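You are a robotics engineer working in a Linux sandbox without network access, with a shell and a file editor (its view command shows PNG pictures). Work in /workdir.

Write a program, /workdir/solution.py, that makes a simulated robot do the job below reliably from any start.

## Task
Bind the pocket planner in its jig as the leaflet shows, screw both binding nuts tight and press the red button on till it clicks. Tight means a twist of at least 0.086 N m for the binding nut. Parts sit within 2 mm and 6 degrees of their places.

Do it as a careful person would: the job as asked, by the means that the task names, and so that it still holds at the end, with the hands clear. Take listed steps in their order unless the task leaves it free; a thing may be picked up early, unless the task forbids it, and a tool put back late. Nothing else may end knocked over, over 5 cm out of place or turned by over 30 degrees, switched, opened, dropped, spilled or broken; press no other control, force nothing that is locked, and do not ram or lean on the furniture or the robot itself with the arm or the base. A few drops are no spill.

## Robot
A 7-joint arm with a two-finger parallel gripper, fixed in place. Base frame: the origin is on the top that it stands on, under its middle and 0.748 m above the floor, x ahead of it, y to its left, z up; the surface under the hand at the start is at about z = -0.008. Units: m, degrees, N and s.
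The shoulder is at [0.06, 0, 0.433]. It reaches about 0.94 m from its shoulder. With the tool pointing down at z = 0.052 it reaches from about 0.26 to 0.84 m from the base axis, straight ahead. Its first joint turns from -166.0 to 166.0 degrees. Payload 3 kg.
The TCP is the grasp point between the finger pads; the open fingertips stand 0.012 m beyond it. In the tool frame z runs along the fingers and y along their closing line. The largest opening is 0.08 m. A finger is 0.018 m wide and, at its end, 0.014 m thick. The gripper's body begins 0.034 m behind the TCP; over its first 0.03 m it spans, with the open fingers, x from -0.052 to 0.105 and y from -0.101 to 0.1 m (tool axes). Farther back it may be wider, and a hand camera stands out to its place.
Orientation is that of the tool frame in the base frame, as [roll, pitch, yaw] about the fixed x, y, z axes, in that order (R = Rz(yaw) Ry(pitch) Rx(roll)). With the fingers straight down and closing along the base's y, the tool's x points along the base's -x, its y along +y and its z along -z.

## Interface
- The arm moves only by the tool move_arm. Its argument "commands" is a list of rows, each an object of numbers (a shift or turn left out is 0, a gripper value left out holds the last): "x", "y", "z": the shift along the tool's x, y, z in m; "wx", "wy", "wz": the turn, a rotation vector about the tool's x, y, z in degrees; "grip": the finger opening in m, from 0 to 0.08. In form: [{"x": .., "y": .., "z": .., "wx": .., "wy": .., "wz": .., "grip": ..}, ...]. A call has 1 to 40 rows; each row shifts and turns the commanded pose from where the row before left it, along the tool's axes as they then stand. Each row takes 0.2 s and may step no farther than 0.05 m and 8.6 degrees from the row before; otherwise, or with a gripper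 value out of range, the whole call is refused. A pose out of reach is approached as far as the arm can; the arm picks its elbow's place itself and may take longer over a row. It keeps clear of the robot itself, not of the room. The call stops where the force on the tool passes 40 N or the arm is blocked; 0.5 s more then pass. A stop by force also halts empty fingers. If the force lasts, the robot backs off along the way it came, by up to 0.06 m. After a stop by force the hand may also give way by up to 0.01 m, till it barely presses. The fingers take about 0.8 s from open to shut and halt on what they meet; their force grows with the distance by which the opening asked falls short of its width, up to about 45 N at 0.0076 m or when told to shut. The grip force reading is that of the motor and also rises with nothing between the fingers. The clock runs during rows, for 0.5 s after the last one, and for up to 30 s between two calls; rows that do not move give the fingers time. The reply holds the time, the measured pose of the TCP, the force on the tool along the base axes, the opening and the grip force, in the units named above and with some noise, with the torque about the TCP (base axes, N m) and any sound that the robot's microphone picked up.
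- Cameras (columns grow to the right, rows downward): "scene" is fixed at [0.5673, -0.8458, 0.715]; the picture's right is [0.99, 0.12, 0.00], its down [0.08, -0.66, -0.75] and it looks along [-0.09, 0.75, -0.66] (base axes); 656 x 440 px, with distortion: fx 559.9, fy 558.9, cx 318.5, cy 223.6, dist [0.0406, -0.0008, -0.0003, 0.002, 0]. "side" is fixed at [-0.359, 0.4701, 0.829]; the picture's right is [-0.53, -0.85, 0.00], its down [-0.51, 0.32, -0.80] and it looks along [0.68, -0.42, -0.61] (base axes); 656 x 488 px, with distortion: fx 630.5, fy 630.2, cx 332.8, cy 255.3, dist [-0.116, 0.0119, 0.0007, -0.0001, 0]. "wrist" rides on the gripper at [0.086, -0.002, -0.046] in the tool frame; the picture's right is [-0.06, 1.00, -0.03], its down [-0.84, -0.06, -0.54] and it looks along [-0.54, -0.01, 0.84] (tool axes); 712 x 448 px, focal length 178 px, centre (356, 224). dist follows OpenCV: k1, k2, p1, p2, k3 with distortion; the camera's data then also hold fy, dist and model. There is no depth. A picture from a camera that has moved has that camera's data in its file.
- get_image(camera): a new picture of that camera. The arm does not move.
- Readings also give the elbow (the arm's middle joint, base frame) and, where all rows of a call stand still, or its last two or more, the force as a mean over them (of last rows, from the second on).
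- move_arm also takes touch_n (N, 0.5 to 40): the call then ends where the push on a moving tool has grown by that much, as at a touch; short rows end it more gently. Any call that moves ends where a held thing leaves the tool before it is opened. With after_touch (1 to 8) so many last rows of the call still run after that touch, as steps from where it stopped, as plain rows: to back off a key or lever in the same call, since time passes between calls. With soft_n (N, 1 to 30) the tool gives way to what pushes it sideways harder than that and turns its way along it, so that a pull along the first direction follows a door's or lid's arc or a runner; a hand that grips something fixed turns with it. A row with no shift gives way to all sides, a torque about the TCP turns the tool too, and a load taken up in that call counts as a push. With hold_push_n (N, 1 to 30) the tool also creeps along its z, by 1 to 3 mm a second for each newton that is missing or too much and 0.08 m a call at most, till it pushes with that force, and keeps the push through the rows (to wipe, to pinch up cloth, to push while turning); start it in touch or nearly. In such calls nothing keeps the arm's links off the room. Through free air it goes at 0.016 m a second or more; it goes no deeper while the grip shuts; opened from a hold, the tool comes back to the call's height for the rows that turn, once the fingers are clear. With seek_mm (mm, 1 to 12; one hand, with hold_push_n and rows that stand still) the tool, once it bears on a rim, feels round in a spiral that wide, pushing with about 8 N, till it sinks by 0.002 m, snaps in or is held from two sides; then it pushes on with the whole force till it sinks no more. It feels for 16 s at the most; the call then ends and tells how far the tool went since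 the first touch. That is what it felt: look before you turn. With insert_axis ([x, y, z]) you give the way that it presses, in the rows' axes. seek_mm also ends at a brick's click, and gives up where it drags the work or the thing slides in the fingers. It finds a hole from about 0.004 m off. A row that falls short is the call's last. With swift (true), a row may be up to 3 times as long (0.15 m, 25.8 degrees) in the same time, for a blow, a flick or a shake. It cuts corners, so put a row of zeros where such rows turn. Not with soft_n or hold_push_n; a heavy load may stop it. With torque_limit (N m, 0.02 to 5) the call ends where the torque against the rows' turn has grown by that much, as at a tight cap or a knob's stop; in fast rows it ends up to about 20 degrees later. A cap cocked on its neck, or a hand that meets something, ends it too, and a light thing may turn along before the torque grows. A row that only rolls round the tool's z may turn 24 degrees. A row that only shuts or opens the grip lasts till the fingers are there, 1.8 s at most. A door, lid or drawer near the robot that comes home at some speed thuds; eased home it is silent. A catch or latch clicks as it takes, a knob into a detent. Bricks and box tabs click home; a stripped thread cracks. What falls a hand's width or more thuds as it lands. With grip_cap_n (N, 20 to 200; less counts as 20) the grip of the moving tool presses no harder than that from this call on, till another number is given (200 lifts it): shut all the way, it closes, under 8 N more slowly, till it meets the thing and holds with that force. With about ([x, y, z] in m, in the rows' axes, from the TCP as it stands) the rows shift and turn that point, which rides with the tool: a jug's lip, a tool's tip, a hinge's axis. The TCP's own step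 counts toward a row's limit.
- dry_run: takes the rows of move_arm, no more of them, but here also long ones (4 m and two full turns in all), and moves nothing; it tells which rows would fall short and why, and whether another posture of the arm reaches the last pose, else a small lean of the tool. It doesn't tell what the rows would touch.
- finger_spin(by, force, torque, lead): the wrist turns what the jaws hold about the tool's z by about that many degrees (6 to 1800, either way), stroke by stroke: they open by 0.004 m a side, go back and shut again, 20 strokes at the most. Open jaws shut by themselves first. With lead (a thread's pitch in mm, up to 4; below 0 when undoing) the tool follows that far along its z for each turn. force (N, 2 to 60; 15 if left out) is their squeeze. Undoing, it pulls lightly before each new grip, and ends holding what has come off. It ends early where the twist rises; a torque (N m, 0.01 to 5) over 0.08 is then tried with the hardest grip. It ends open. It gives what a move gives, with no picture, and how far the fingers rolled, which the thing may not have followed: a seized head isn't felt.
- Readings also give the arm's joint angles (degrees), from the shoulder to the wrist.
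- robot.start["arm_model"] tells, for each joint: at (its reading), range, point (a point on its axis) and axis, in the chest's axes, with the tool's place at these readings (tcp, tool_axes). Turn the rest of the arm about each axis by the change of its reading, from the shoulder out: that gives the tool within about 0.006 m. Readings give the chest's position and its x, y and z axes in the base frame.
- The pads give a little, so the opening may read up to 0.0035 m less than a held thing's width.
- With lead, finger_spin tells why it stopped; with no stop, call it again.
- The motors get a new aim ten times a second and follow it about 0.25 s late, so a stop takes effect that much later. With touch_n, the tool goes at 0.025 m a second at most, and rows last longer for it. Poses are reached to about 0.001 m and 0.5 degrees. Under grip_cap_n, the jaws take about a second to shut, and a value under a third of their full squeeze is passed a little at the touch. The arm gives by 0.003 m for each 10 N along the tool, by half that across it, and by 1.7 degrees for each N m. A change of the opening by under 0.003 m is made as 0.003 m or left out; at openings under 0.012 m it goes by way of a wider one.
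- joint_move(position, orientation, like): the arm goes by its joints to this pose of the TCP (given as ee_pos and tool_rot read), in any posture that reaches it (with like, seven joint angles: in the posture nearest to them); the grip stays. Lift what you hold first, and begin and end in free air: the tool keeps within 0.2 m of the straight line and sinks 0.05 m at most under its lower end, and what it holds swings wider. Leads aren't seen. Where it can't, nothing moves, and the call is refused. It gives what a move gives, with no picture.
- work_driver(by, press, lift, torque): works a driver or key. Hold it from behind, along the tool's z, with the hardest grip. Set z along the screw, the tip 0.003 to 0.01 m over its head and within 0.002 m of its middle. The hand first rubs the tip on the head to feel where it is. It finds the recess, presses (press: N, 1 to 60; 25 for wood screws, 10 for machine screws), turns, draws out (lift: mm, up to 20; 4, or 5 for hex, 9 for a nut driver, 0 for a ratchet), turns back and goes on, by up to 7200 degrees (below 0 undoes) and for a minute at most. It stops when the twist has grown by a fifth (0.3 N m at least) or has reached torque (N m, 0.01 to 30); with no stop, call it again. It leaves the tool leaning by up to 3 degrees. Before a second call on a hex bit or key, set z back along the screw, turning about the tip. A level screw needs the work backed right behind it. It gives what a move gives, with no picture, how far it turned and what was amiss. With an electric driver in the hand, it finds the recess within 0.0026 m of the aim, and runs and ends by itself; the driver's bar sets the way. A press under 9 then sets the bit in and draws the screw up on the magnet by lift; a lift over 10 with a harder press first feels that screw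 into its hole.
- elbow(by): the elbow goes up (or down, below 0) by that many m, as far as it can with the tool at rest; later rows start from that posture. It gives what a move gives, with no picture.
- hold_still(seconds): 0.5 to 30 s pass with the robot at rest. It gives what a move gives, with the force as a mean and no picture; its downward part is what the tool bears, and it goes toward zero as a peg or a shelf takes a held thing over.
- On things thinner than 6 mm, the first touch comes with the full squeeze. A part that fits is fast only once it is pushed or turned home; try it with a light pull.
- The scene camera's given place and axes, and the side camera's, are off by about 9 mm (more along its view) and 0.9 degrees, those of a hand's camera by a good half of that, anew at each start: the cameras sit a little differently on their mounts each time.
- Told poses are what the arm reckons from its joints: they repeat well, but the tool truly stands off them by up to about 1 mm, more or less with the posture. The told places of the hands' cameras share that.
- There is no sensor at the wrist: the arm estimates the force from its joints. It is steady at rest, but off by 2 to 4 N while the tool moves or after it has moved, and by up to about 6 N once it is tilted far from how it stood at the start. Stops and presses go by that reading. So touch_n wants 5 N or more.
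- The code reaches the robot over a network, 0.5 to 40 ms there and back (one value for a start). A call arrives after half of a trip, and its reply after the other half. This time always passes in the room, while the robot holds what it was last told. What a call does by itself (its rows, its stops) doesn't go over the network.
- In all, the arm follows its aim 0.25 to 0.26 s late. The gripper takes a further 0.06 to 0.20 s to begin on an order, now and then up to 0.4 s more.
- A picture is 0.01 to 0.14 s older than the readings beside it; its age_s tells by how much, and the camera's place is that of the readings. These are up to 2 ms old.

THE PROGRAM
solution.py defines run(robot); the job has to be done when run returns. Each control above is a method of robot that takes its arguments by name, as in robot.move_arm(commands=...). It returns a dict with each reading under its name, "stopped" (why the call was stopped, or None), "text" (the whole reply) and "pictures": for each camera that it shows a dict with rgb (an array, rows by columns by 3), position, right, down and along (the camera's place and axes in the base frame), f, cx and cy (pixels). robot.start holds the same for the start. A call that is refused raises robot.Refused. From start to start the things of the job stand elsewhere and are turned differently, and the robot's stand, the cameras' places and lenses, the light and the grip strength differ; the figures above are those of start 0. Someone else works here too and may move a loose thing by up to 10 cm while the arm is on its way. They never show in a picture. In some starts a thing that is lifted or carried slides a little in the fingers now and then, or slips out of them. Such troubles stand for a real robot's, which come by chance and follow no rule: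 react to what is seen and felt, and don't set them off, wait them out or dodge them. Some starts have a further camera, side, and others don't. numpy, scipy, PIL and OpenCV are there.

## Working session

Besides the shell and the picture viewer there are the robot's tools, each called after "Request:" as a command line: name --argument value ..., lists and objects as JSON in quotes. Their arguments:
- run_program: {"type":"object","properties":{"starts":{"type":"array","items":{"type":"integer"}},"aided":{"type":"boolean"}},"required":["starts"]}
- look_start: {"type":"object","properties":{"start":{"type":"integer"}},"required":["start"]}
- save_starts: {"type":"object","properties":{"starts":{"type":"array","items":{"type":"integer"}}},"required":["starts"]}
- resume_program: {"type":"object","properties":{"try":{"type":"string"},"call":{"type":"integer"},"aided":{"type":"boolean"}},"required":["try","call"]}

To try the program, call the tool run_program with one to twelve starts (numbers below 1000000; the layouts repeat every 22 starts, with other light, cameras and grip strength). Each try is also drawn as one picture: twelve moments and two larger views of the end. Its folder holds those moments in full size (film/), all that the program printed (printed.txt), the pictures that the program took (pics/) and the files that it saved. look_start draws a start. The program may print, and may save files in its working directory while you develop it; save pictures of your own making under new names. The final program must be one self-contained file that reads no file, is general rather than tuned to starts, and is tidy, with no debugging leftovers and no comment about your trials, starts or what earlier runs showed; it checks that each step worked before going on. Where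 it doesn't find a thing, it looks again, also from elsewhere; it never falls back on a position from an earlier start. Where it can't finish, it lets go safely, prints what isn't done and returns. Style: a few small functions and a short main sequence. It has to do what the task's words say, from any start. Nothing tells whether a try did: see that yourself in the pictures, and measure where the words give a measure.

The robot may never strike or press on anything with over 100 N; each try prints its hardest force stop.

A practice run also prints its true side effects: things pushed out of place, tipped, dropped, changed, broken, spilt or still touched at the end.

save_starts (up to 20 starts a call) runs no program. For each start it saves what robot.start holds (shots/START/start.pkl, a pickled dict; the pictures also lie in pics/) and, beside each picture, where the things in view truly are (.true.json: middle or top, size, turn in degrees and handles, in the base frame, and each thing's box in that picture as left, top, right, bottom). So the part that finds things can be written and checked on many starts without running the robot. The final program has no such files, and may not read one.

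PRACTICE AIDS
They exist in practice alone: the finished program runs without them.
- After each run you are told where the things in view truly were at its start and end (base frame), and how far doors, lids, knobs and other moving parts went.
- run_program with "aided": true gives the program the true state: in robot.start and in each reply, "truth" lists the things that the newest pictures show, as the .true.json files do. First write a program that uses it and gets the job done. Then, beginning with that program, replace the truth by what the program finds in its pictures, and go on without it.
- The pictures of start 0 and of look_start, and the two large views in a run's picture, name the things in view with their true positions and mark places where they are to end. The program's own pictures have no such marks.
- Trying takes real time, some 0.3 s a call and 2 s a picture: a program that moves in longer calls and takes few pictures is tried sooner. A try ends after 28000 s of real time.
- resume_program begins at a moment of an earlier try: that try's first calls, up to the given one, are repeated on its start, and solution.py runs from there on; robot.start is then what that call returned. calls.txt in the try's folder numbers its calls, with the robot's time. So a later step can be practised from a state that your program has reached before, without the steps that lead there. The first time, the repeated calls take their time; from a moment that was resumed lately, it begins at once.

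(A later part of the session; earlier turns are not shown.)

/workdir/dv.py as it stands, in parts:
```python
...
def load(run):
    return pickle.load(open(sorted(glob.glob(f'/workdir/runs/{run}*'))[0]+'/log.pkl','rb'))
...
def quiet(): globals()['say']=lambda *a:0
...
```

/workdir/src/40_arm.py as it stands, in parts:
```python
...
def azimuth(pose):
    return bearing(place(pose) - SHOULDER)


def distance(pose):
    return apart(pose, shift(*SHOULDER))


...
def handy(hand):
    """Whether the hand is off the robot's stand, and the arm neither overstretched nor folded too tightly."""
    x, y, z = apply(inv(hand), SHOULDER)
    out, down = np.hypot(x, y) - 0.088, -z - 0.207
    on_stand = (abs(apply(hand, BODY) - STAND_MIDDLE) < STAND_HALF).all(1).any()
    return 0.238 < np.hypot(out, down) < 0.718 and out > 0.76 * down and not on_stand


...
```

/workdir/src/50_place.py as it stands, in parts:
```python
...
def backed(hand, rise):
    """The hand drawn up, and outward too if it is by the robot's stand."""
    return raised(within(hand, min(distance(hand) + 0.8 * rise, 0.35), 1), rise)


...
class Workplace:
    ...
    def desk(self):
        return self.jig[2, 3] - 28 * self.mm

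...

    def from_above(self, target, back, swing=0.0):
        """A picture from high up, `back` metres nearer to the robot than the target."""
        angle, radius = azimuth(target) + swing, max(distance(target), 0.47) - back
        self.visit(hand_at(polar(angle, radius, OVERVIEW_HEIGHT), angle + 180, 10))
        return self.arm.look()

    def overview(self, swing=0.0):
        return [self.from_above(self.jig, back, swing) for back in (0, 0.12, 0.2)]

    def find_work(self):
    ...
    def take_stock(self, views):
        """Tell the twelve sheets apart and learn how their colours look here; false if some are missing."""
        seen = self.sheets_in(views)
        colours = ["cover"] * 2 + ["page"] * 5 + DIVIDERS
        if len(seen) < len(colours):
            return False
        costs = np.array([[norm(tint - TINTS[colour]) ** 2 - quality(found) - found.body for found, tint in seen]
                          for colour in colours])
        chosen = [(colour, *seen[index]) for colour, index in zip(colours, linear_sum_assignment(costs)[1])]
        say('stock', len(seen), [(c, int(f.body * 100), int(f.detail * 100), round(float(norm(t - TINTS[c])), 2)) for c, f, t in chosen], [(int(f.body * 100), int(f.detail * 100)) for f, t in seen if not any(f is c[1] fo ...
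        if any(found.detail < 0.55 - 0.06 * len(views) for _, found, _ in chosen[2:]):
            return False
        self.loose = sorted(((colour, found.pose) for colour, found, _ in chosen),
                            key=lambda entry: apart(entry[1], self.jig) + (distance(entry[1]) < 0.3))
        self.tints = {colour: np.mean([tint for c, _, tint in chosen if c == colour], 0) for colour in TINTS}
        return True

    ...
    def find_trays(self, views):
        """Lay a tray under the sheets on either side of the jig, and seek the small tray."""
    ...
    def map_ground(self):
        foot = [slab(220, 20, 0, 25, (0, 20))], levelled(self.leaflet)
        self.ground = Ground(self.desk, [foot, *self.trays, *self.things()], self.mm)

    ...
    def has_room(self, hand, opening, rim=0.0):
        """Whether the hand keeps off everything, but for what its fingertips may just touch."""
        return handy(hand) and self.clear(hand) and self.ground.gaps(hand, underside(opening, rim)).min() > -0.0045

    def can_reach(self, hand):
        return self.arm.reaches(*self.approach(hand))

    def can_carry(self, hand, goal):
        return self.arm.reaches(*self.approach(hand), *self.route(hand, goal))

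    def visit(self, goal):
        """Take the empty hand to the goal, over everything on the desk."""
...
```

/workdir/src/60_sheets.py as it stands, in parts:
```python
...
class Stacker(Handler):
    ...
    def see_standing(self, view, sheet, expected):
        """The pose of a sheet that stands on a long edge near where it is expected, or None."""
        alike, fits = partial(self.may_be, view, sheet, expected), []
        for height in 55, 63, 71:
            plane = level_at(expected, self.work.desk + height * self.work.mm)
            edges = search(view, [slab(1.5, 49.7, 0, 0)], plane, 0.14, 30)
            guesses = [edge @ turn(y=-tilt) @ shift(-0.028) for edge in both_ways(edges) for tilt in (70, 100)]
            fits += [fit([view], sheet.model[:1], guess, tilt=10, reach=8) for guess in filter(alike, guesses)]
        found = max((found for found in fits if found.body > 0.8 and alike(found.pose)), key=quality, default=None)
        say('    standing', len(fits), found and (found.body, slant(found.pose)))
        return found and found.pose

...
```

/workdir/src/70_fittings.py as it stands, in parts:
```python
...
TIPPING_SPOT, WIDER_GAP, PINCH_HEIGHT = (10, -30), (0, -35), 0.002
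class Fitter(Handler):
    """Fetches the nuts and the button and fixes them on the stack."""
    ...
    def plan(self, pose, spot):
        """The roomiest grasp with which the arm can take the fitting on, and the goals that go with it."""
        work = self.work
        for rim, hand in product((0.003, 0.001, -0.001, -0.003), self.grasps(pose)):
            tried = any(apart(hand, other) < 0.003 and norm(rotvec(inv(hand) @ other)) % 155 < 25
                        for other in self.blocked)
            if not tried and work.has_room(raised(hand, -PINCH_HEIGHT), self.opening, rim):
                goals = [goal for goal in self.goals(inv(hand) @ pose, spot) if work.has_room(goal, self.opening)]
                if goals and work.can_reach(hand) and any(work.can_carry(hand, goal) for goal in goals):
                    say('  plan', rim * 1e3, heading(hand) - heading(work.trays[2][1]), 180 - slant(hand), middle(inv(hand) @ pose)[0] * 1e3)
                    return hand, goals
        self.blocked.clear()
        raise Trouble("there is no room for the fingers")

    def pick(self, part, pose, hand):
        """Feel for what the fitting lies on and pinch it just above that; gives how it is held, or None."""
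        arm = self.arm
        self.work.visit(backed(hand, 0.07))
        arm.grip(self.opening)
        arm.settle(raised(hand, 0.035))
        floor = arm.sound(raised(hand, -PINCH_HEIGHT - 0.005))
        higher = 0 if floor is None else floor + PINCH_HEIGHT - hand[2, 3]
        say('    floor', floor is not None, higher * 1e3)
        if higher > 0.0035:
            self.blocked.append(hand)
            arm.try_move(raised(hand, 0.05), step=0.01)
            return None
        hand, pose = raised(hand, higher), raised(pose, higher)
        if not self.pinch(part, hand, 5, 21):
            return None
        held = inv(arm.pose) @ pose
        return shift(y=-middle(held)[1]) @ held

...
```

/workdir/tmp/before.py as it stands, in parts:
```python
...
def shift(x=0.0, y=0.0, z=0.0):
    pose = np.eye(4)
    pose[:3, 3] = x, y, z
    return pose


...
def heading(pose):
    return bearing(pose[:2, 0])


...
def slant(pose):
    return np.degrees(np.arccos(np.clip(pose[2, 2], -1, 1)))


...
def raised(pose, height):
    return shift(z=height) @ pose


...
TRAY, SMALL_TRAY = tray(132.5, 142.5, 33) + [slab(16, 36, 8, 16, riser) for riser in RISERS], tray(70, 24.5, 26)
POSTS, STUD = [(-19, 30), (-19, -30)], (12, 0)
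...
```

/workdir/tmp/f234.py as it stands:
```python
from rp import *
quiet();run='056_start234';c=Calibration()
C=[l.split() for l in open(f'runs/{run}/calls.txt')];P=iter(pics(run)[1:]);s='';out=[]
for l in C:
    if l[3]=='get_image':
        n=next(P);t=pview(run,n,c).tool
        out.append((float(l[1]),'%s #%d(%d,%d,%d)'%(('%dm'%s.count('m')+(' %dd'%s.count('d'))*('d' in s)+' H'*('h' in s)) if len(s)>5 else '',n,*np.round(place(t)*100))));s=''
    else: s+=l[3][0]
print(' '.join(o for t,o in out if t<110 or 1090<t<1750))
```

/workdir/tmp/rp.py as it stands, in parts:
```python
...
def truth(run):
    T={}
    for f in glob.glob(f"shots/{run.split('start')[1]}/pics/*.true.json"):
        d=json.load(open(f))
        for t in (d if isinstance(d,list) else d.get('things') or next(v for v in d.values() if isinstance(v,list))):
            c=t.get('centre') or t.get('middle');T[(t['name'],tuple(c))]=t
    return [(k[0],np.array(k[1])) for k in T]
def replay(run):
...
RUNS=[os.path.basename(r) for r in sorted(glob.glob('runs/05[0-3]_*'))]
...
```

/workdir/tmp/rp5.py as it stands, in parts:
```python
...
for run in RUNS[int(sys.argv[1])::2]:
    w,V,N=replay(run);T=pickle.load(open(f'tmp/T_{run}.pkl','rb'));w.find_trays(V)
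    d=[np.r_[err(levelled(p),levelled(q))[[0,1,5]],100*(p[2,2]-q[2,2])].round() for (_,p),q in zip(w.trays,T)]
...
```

View /workdir/tmp/a.png

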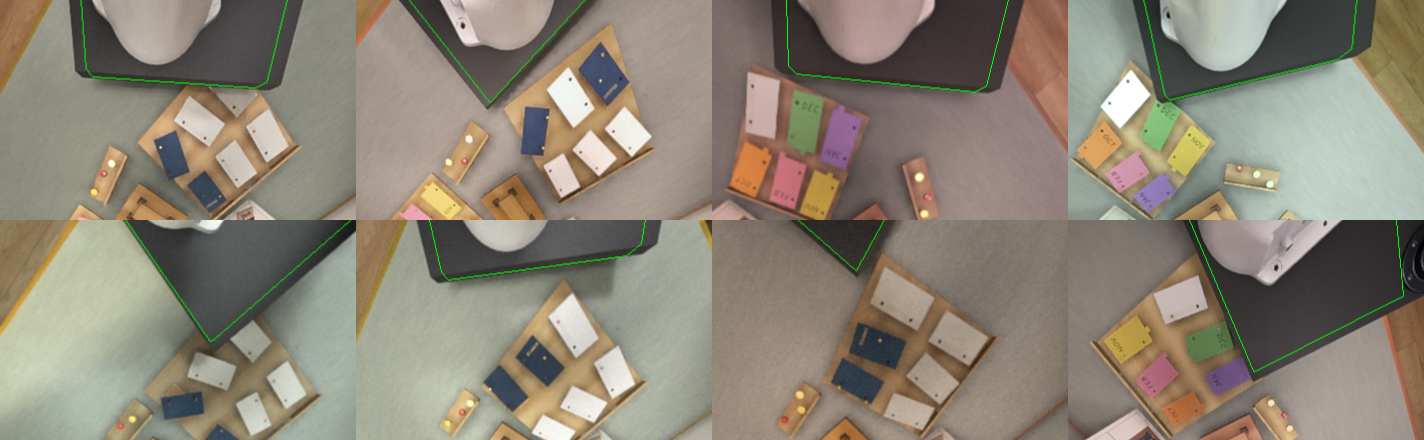

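```bash
cd /workdir && export PYTHONPATH=$PYTHONPATH:.:tmp OMP_NUM_THREADS=1 && python3 - <<'E'
def rep(a,b):
    global s
    assert s.count(a)==1,a
    s=s.replace(a,b)
p='src/50_place.py';s=open(p).read()
rep('def from_above(self, target, back, swing=0.0):','def from_above(self, target, back, swing, lean=10):')
rep('angle + 180, 10))','angle + 180, lean))')
rep('''    def overview(self, swing=0.0):
        return [self.from_above(self.jig, back, swing) for back in (0, 0.12, 0.2)]
''','''    def overview(self, swing):
        """Three pictures of the desk. When they are taken from aside, a look back under the stand comes first."""
        stances = [(0, 30)] * bool(swing) + [(0, 10), (0.12, 10), (0.2, 10)]
        return [self.from_above(self.jig, back, swing, lean) for back, lean in stances]
''')
rep('found.detail < 0.55 - 0.06 * len(views)','found.detail < min(0.37, 0.7 - 0.05 * len(views))')
rep('colour: np.mean([tint for','colour: np.median([tint for')
open(p,'w').write(s)
p='src/60_sheets.py';s=open(p).read()
rep('''        """The pose of a sheet that stands on a long edge near where it is expected, or None."""''','''        """The pose of a sheet that stands on a long edge near where it is expected, clear of the leaflet, or None."""''')
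rep('''        found = max((found for found in fits if found.body > 0.8 and''','''        fits = [found for found in fits if (inv(self.work.leaflet) @ found.pose)[2, 3] > 0.03]
        found = max((found for found in fits if found.body > 0.8 and''')
open(p,'w').write(s)
p='src/70_fittings.py';s=open(p).read()
rep('''                if goals and work.can_reach(hand) and any(work.can_carry(hand, goal) for goal in goals):''','''                at_ease = goals and handy(raised(hand, 0.043)) and work.can_reach(hand)
                if at_ease and any(work.can_carry(hand, goal) for goal in goals):''')
rep('''        arm = self.arm
        self.work.visit(backed(hand, 0.07))''','''        arm = self.arm
        self.blocked.append(hand)
        self.work.visit(backed(hand, 0.07))''')
rep('''        if higher > 0.0035:
            self.blocked.append(hand)
''','''        if higher > 0.0035:
''')
open(p,'w').write(s)
E
grep -n "overview(\|from_above(" src/* | cut -c1-110; cat > tmp/p1.py <<'E'
from rp import *
import dv
for run in [r for r in RUNS if r[:3] in('050','051')]:
    quiet();w,V,N=replay(run);T=pickle.load(open(f'tmp/T_{run}.pkl','rb'));w.trays=list(zip((TRAY,TRAY,SMALL_TRAY),T))
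    if '4424' in run: w.trays=[];w.find_trays(V)
    w.stack=36;w.can_reach=lambda h:True;w.can_carry=lambda h,g:True
    all_=[('brass' if 'nut' in n else 'red',shift(*p-[0,0,.0055])) for n,p in truth(run) if 'nut' in n or 'button' in n];F=Fitter(w)
    for c,p in all_:
        if distance(p)<.29:
            w.loose=[e for e in all_ if e[1] is not p];w.map_ground()
            try: h,_=F.plan(p,POSTS[0]);print(run,c,'%.3f'%distance(p),'yaw',round((heading(h)-azimuth(h))%360),'tray',round((heading(h)-heading(w.trays[2][1]))%360),'lean',round(180-slant(h)),[bool(w.has_room(raised(h,-PINCH_HEIGHT),F.opening,r)) for r in (.003,.001)])
            except Trouble as t: print(run,c,t)
E
python3 tmp/p1.py; sed -i "s/run='056_start234'/run=sys.argv[1]/; s/if t<110 or 1090<t<1750/if float(sys.argv[2])<t<float(sys.argv[3])/" tmp/f234.py; python3 tmp/f234.py 056_start232 430 900
```

```text
src/50_place.py:50:    def from_above(self, target, back, swing, lean=10):
src/50_place.py:56:    def overview(self, swing):
src/50_place.py:59:        return [self.from_above(self.jig, back, swing, lean) for back, lean in stances]
src/50_place.py:70:            view = self.from_above(work, back, swing)
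src/50_place.py:142:            views += self.overview(swing)
src/60_sheets.py:189:                seen = work.sheets_in(work.overview(swing))
050_start206 brass 0.225 yaw 227 tray 240 lean 20 [True, True]
050_start206 red 0.279 yaw 77 tray 90 lean 0 [True, True]
050_start209 brass 0.265 yaw 330 tray 90 lean 0 [True, True]
050_start209 red 0.241 yaw 158 tray 270 lean 10 [True, True]
051_start4420 brass 0.252 yaw 207 tray 358 lean 10 [True, True]
051_start4424 brass 0.278 yaw 265 tray 90 lean 0 [True, True]
051_start4430 brass 0.225 yaw 227 tray 240 lean 20 [True, True]
051_start4430 red 0.279 yaw 77 tray 90 lean 0 [True, True]
4m 2d #305(27,17,7)  #310(48,30,10)  #315(48,30,9)  #318(48,30,6)  #322(47,35,13)  #327(71,30,12)  #333(71,30,12) 11m 3d #351(71,30,12) 4m 2d #360(80,30,7)  #365(81,30,6) 8m #375(69,19,11) 4m 2d #384(65,18,7) 7m H #396(47,35,13)  #401(69,19,13)  #404(69,15,10)  #407(67,23,10)  #411(64,14,13)  #417(69,16,10)  #420(67,24,10) 4m 2d #428(65,14,7)  #433(64,14,6) 8m #444(28,33,11) 4m 2d #452(26,29,7)  #457(48,30,10) 6m #465(48,30,8)  #471(48,30,8)  #474(48,30,8)  #478(48,30,6)  #482(47,35,13)  #487(28,23,12) 2m 5d #495(28,24,12) 11m 28d #538(28,24,12) 11m 17d #570(27,24,12) 3m 29d #603(23,23,8) 6m #611(27,24,12) 11m 6d #632(27,24,12)  #635(33,17,10)  #640(26,25,10) 11m 5d #660(30,21,12) 3m 14d #678(25,22,8)  #683(26,21,6) 8m #694(69,19,11)
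```

View /workdir/runs/056_start232/film.png

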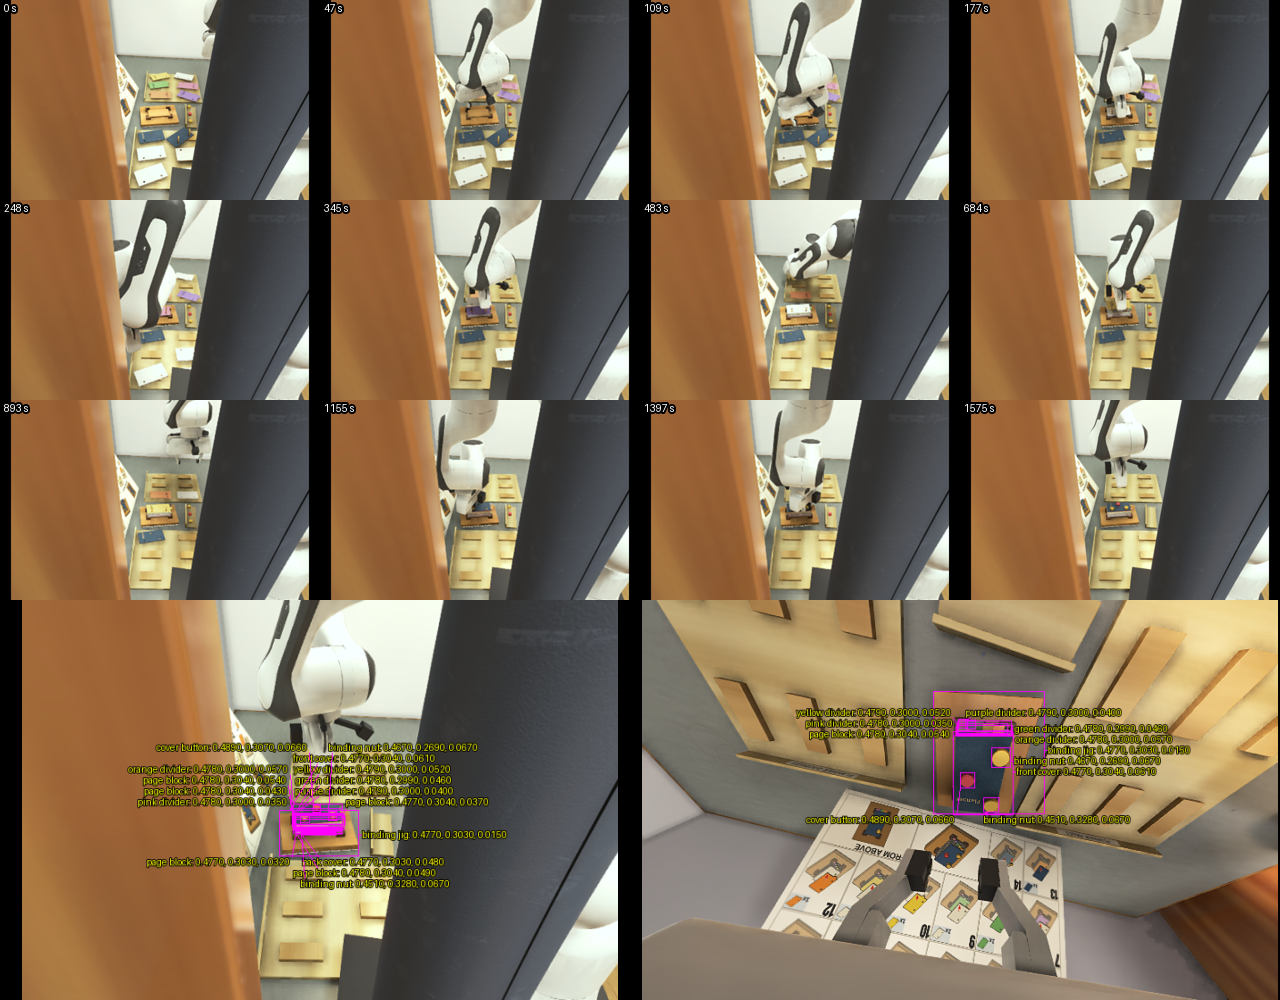

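```bash
cd /workdir && ls && ls old | tail -20 && wc -l src/* && cat final.sh
```

```text
bench.py
bench.sh
bs.py
build.sh
crop.py
dr.py
drops.py
dv.py
e1.py
e2.py
e3.py
e4.py
e5.py
e6.py
e7.py
e8.py
ed.py
ev.sh
ev2.sh
exp_base.py
f1.py
final.sh
g1.py
jt.py
lg.sh
lint.py
logwrap.py
mfit.py
mkres.py
mkresume.py
mont.py
mt.sh
old
pics
pics.py
replay.py
res.sh
runs
seq.py
shots
sim.py
slips.py
sm.sh
solution.py
src
start0
t1.py
t10.py
t11.py
t2.py
t3.py
t4.py
t5.py
t6.py
t7.py
t8.py
t9.py
tail.py
tmp
truth.py
verify.py
vt.py
ef.py
ef2.py
final_050.py
final_054.py
m1.py
m2.py
m2b.py
m3.py
o1.py
o2.py
o3.py
src_031
src_038
src_039
src_042
src_043
src_047
src_049
src_050
src_054
  118 src/10_head.py
   61 src/20_models.py
  360 src/30_vision.py
  217 src/40_arm.py
   95 src/45_ground.py
  397 src/50_place.py
  390 src/60_sheets.py
  230 src/70_fittings.py
   30 src/90_main.py
 1898 total
cat src/*.py | grep -vE '^ +say\(' > solution.py && python3 -c "import solution"
```

```bash
cd /workdir && diff solution.py old/final_054.py && echo same
```

```text
same
```

```bash
cd /workdir && sh final.sh && python3 lint.py; awk 'length>120' solution.py; cp solution.py old/final_057.py; rm -rf old/src_057; cp -r src old/src_057; diff old/final_054.py solution.py
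```

```text
unused run
no attr Handler see_held 1294
893c893
<     def from_above(self, target, back, swing=0.0):
---
>     def from_above(self, target, back, swing, lean=10):
896c896
<         self.visit(hand_at(polar(angle, radius, OVERVIEW_HEIGHT), angle + 180, 10))
---
>         self.visit(hand_at(polar(angle, radius, OVERVIEW_HEIGHT), angle + 180, lean))
899,900c899,902
<     def overview(self, swing=0.0):
<         return [self.from_above(self.jig, back, swing) for back in (0, 0.12, 0.2)]
---
>     def overview(self, swing):
>         """Three pictures of the desk. When they are taken from aside, a look back under the stand comes first."""
>         stances = [(0, 30)] * bool(swing) + [(0, 10), (0.12, 10), (0.2, 10)]
>         return [self.from_above(self.jig, back, swing, lean) for back, lean in stances]
1004c1006
<         if any(found.detail < 0.55 - 0.06 * len(views) for _, found, _ in chosen[2:]):
---
>         if any(found.detail < min(0.37, 0.7 - 0.05 * len(views)) for _, found, _ in chosen[2:]):
1008c1010
<         self.tints = {colour: np.mean([tint for c, _, tint in chosen if c == colour], 0) for colour in TINTS}
---
>         self.tints = {colour: np.median([tint for c, _, tint in chosen if c == colour], 0) for colour in TINTS}
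1351c1353
<         """The pose of a sheet that stands on a long edge near where it is expected, or None."""
---
>         """The pose of a sheet that stands on a long edge near where it is expected, clear of the leaflet, or None."""
1357a1360
>         fits = [found for found in fits if (inv(self.work.leaflet) @ found.pose)[2, 3] > 0.03]
1689c1692,1693
<                 if goals and work.can_reach(hand) and any(work.can_carry(hand, goal) for goal in goals):
---
>                 at_ease = goals and handy(raised(hand, 0.043)) and work.can_reach(hand)
>                 if at_ease and any(work.can_carry(hand, goal) for goal in goals):
1696a1701
>         self.blocked.append(hand)
1703d1707
<             self.blocked.append(hand)
```

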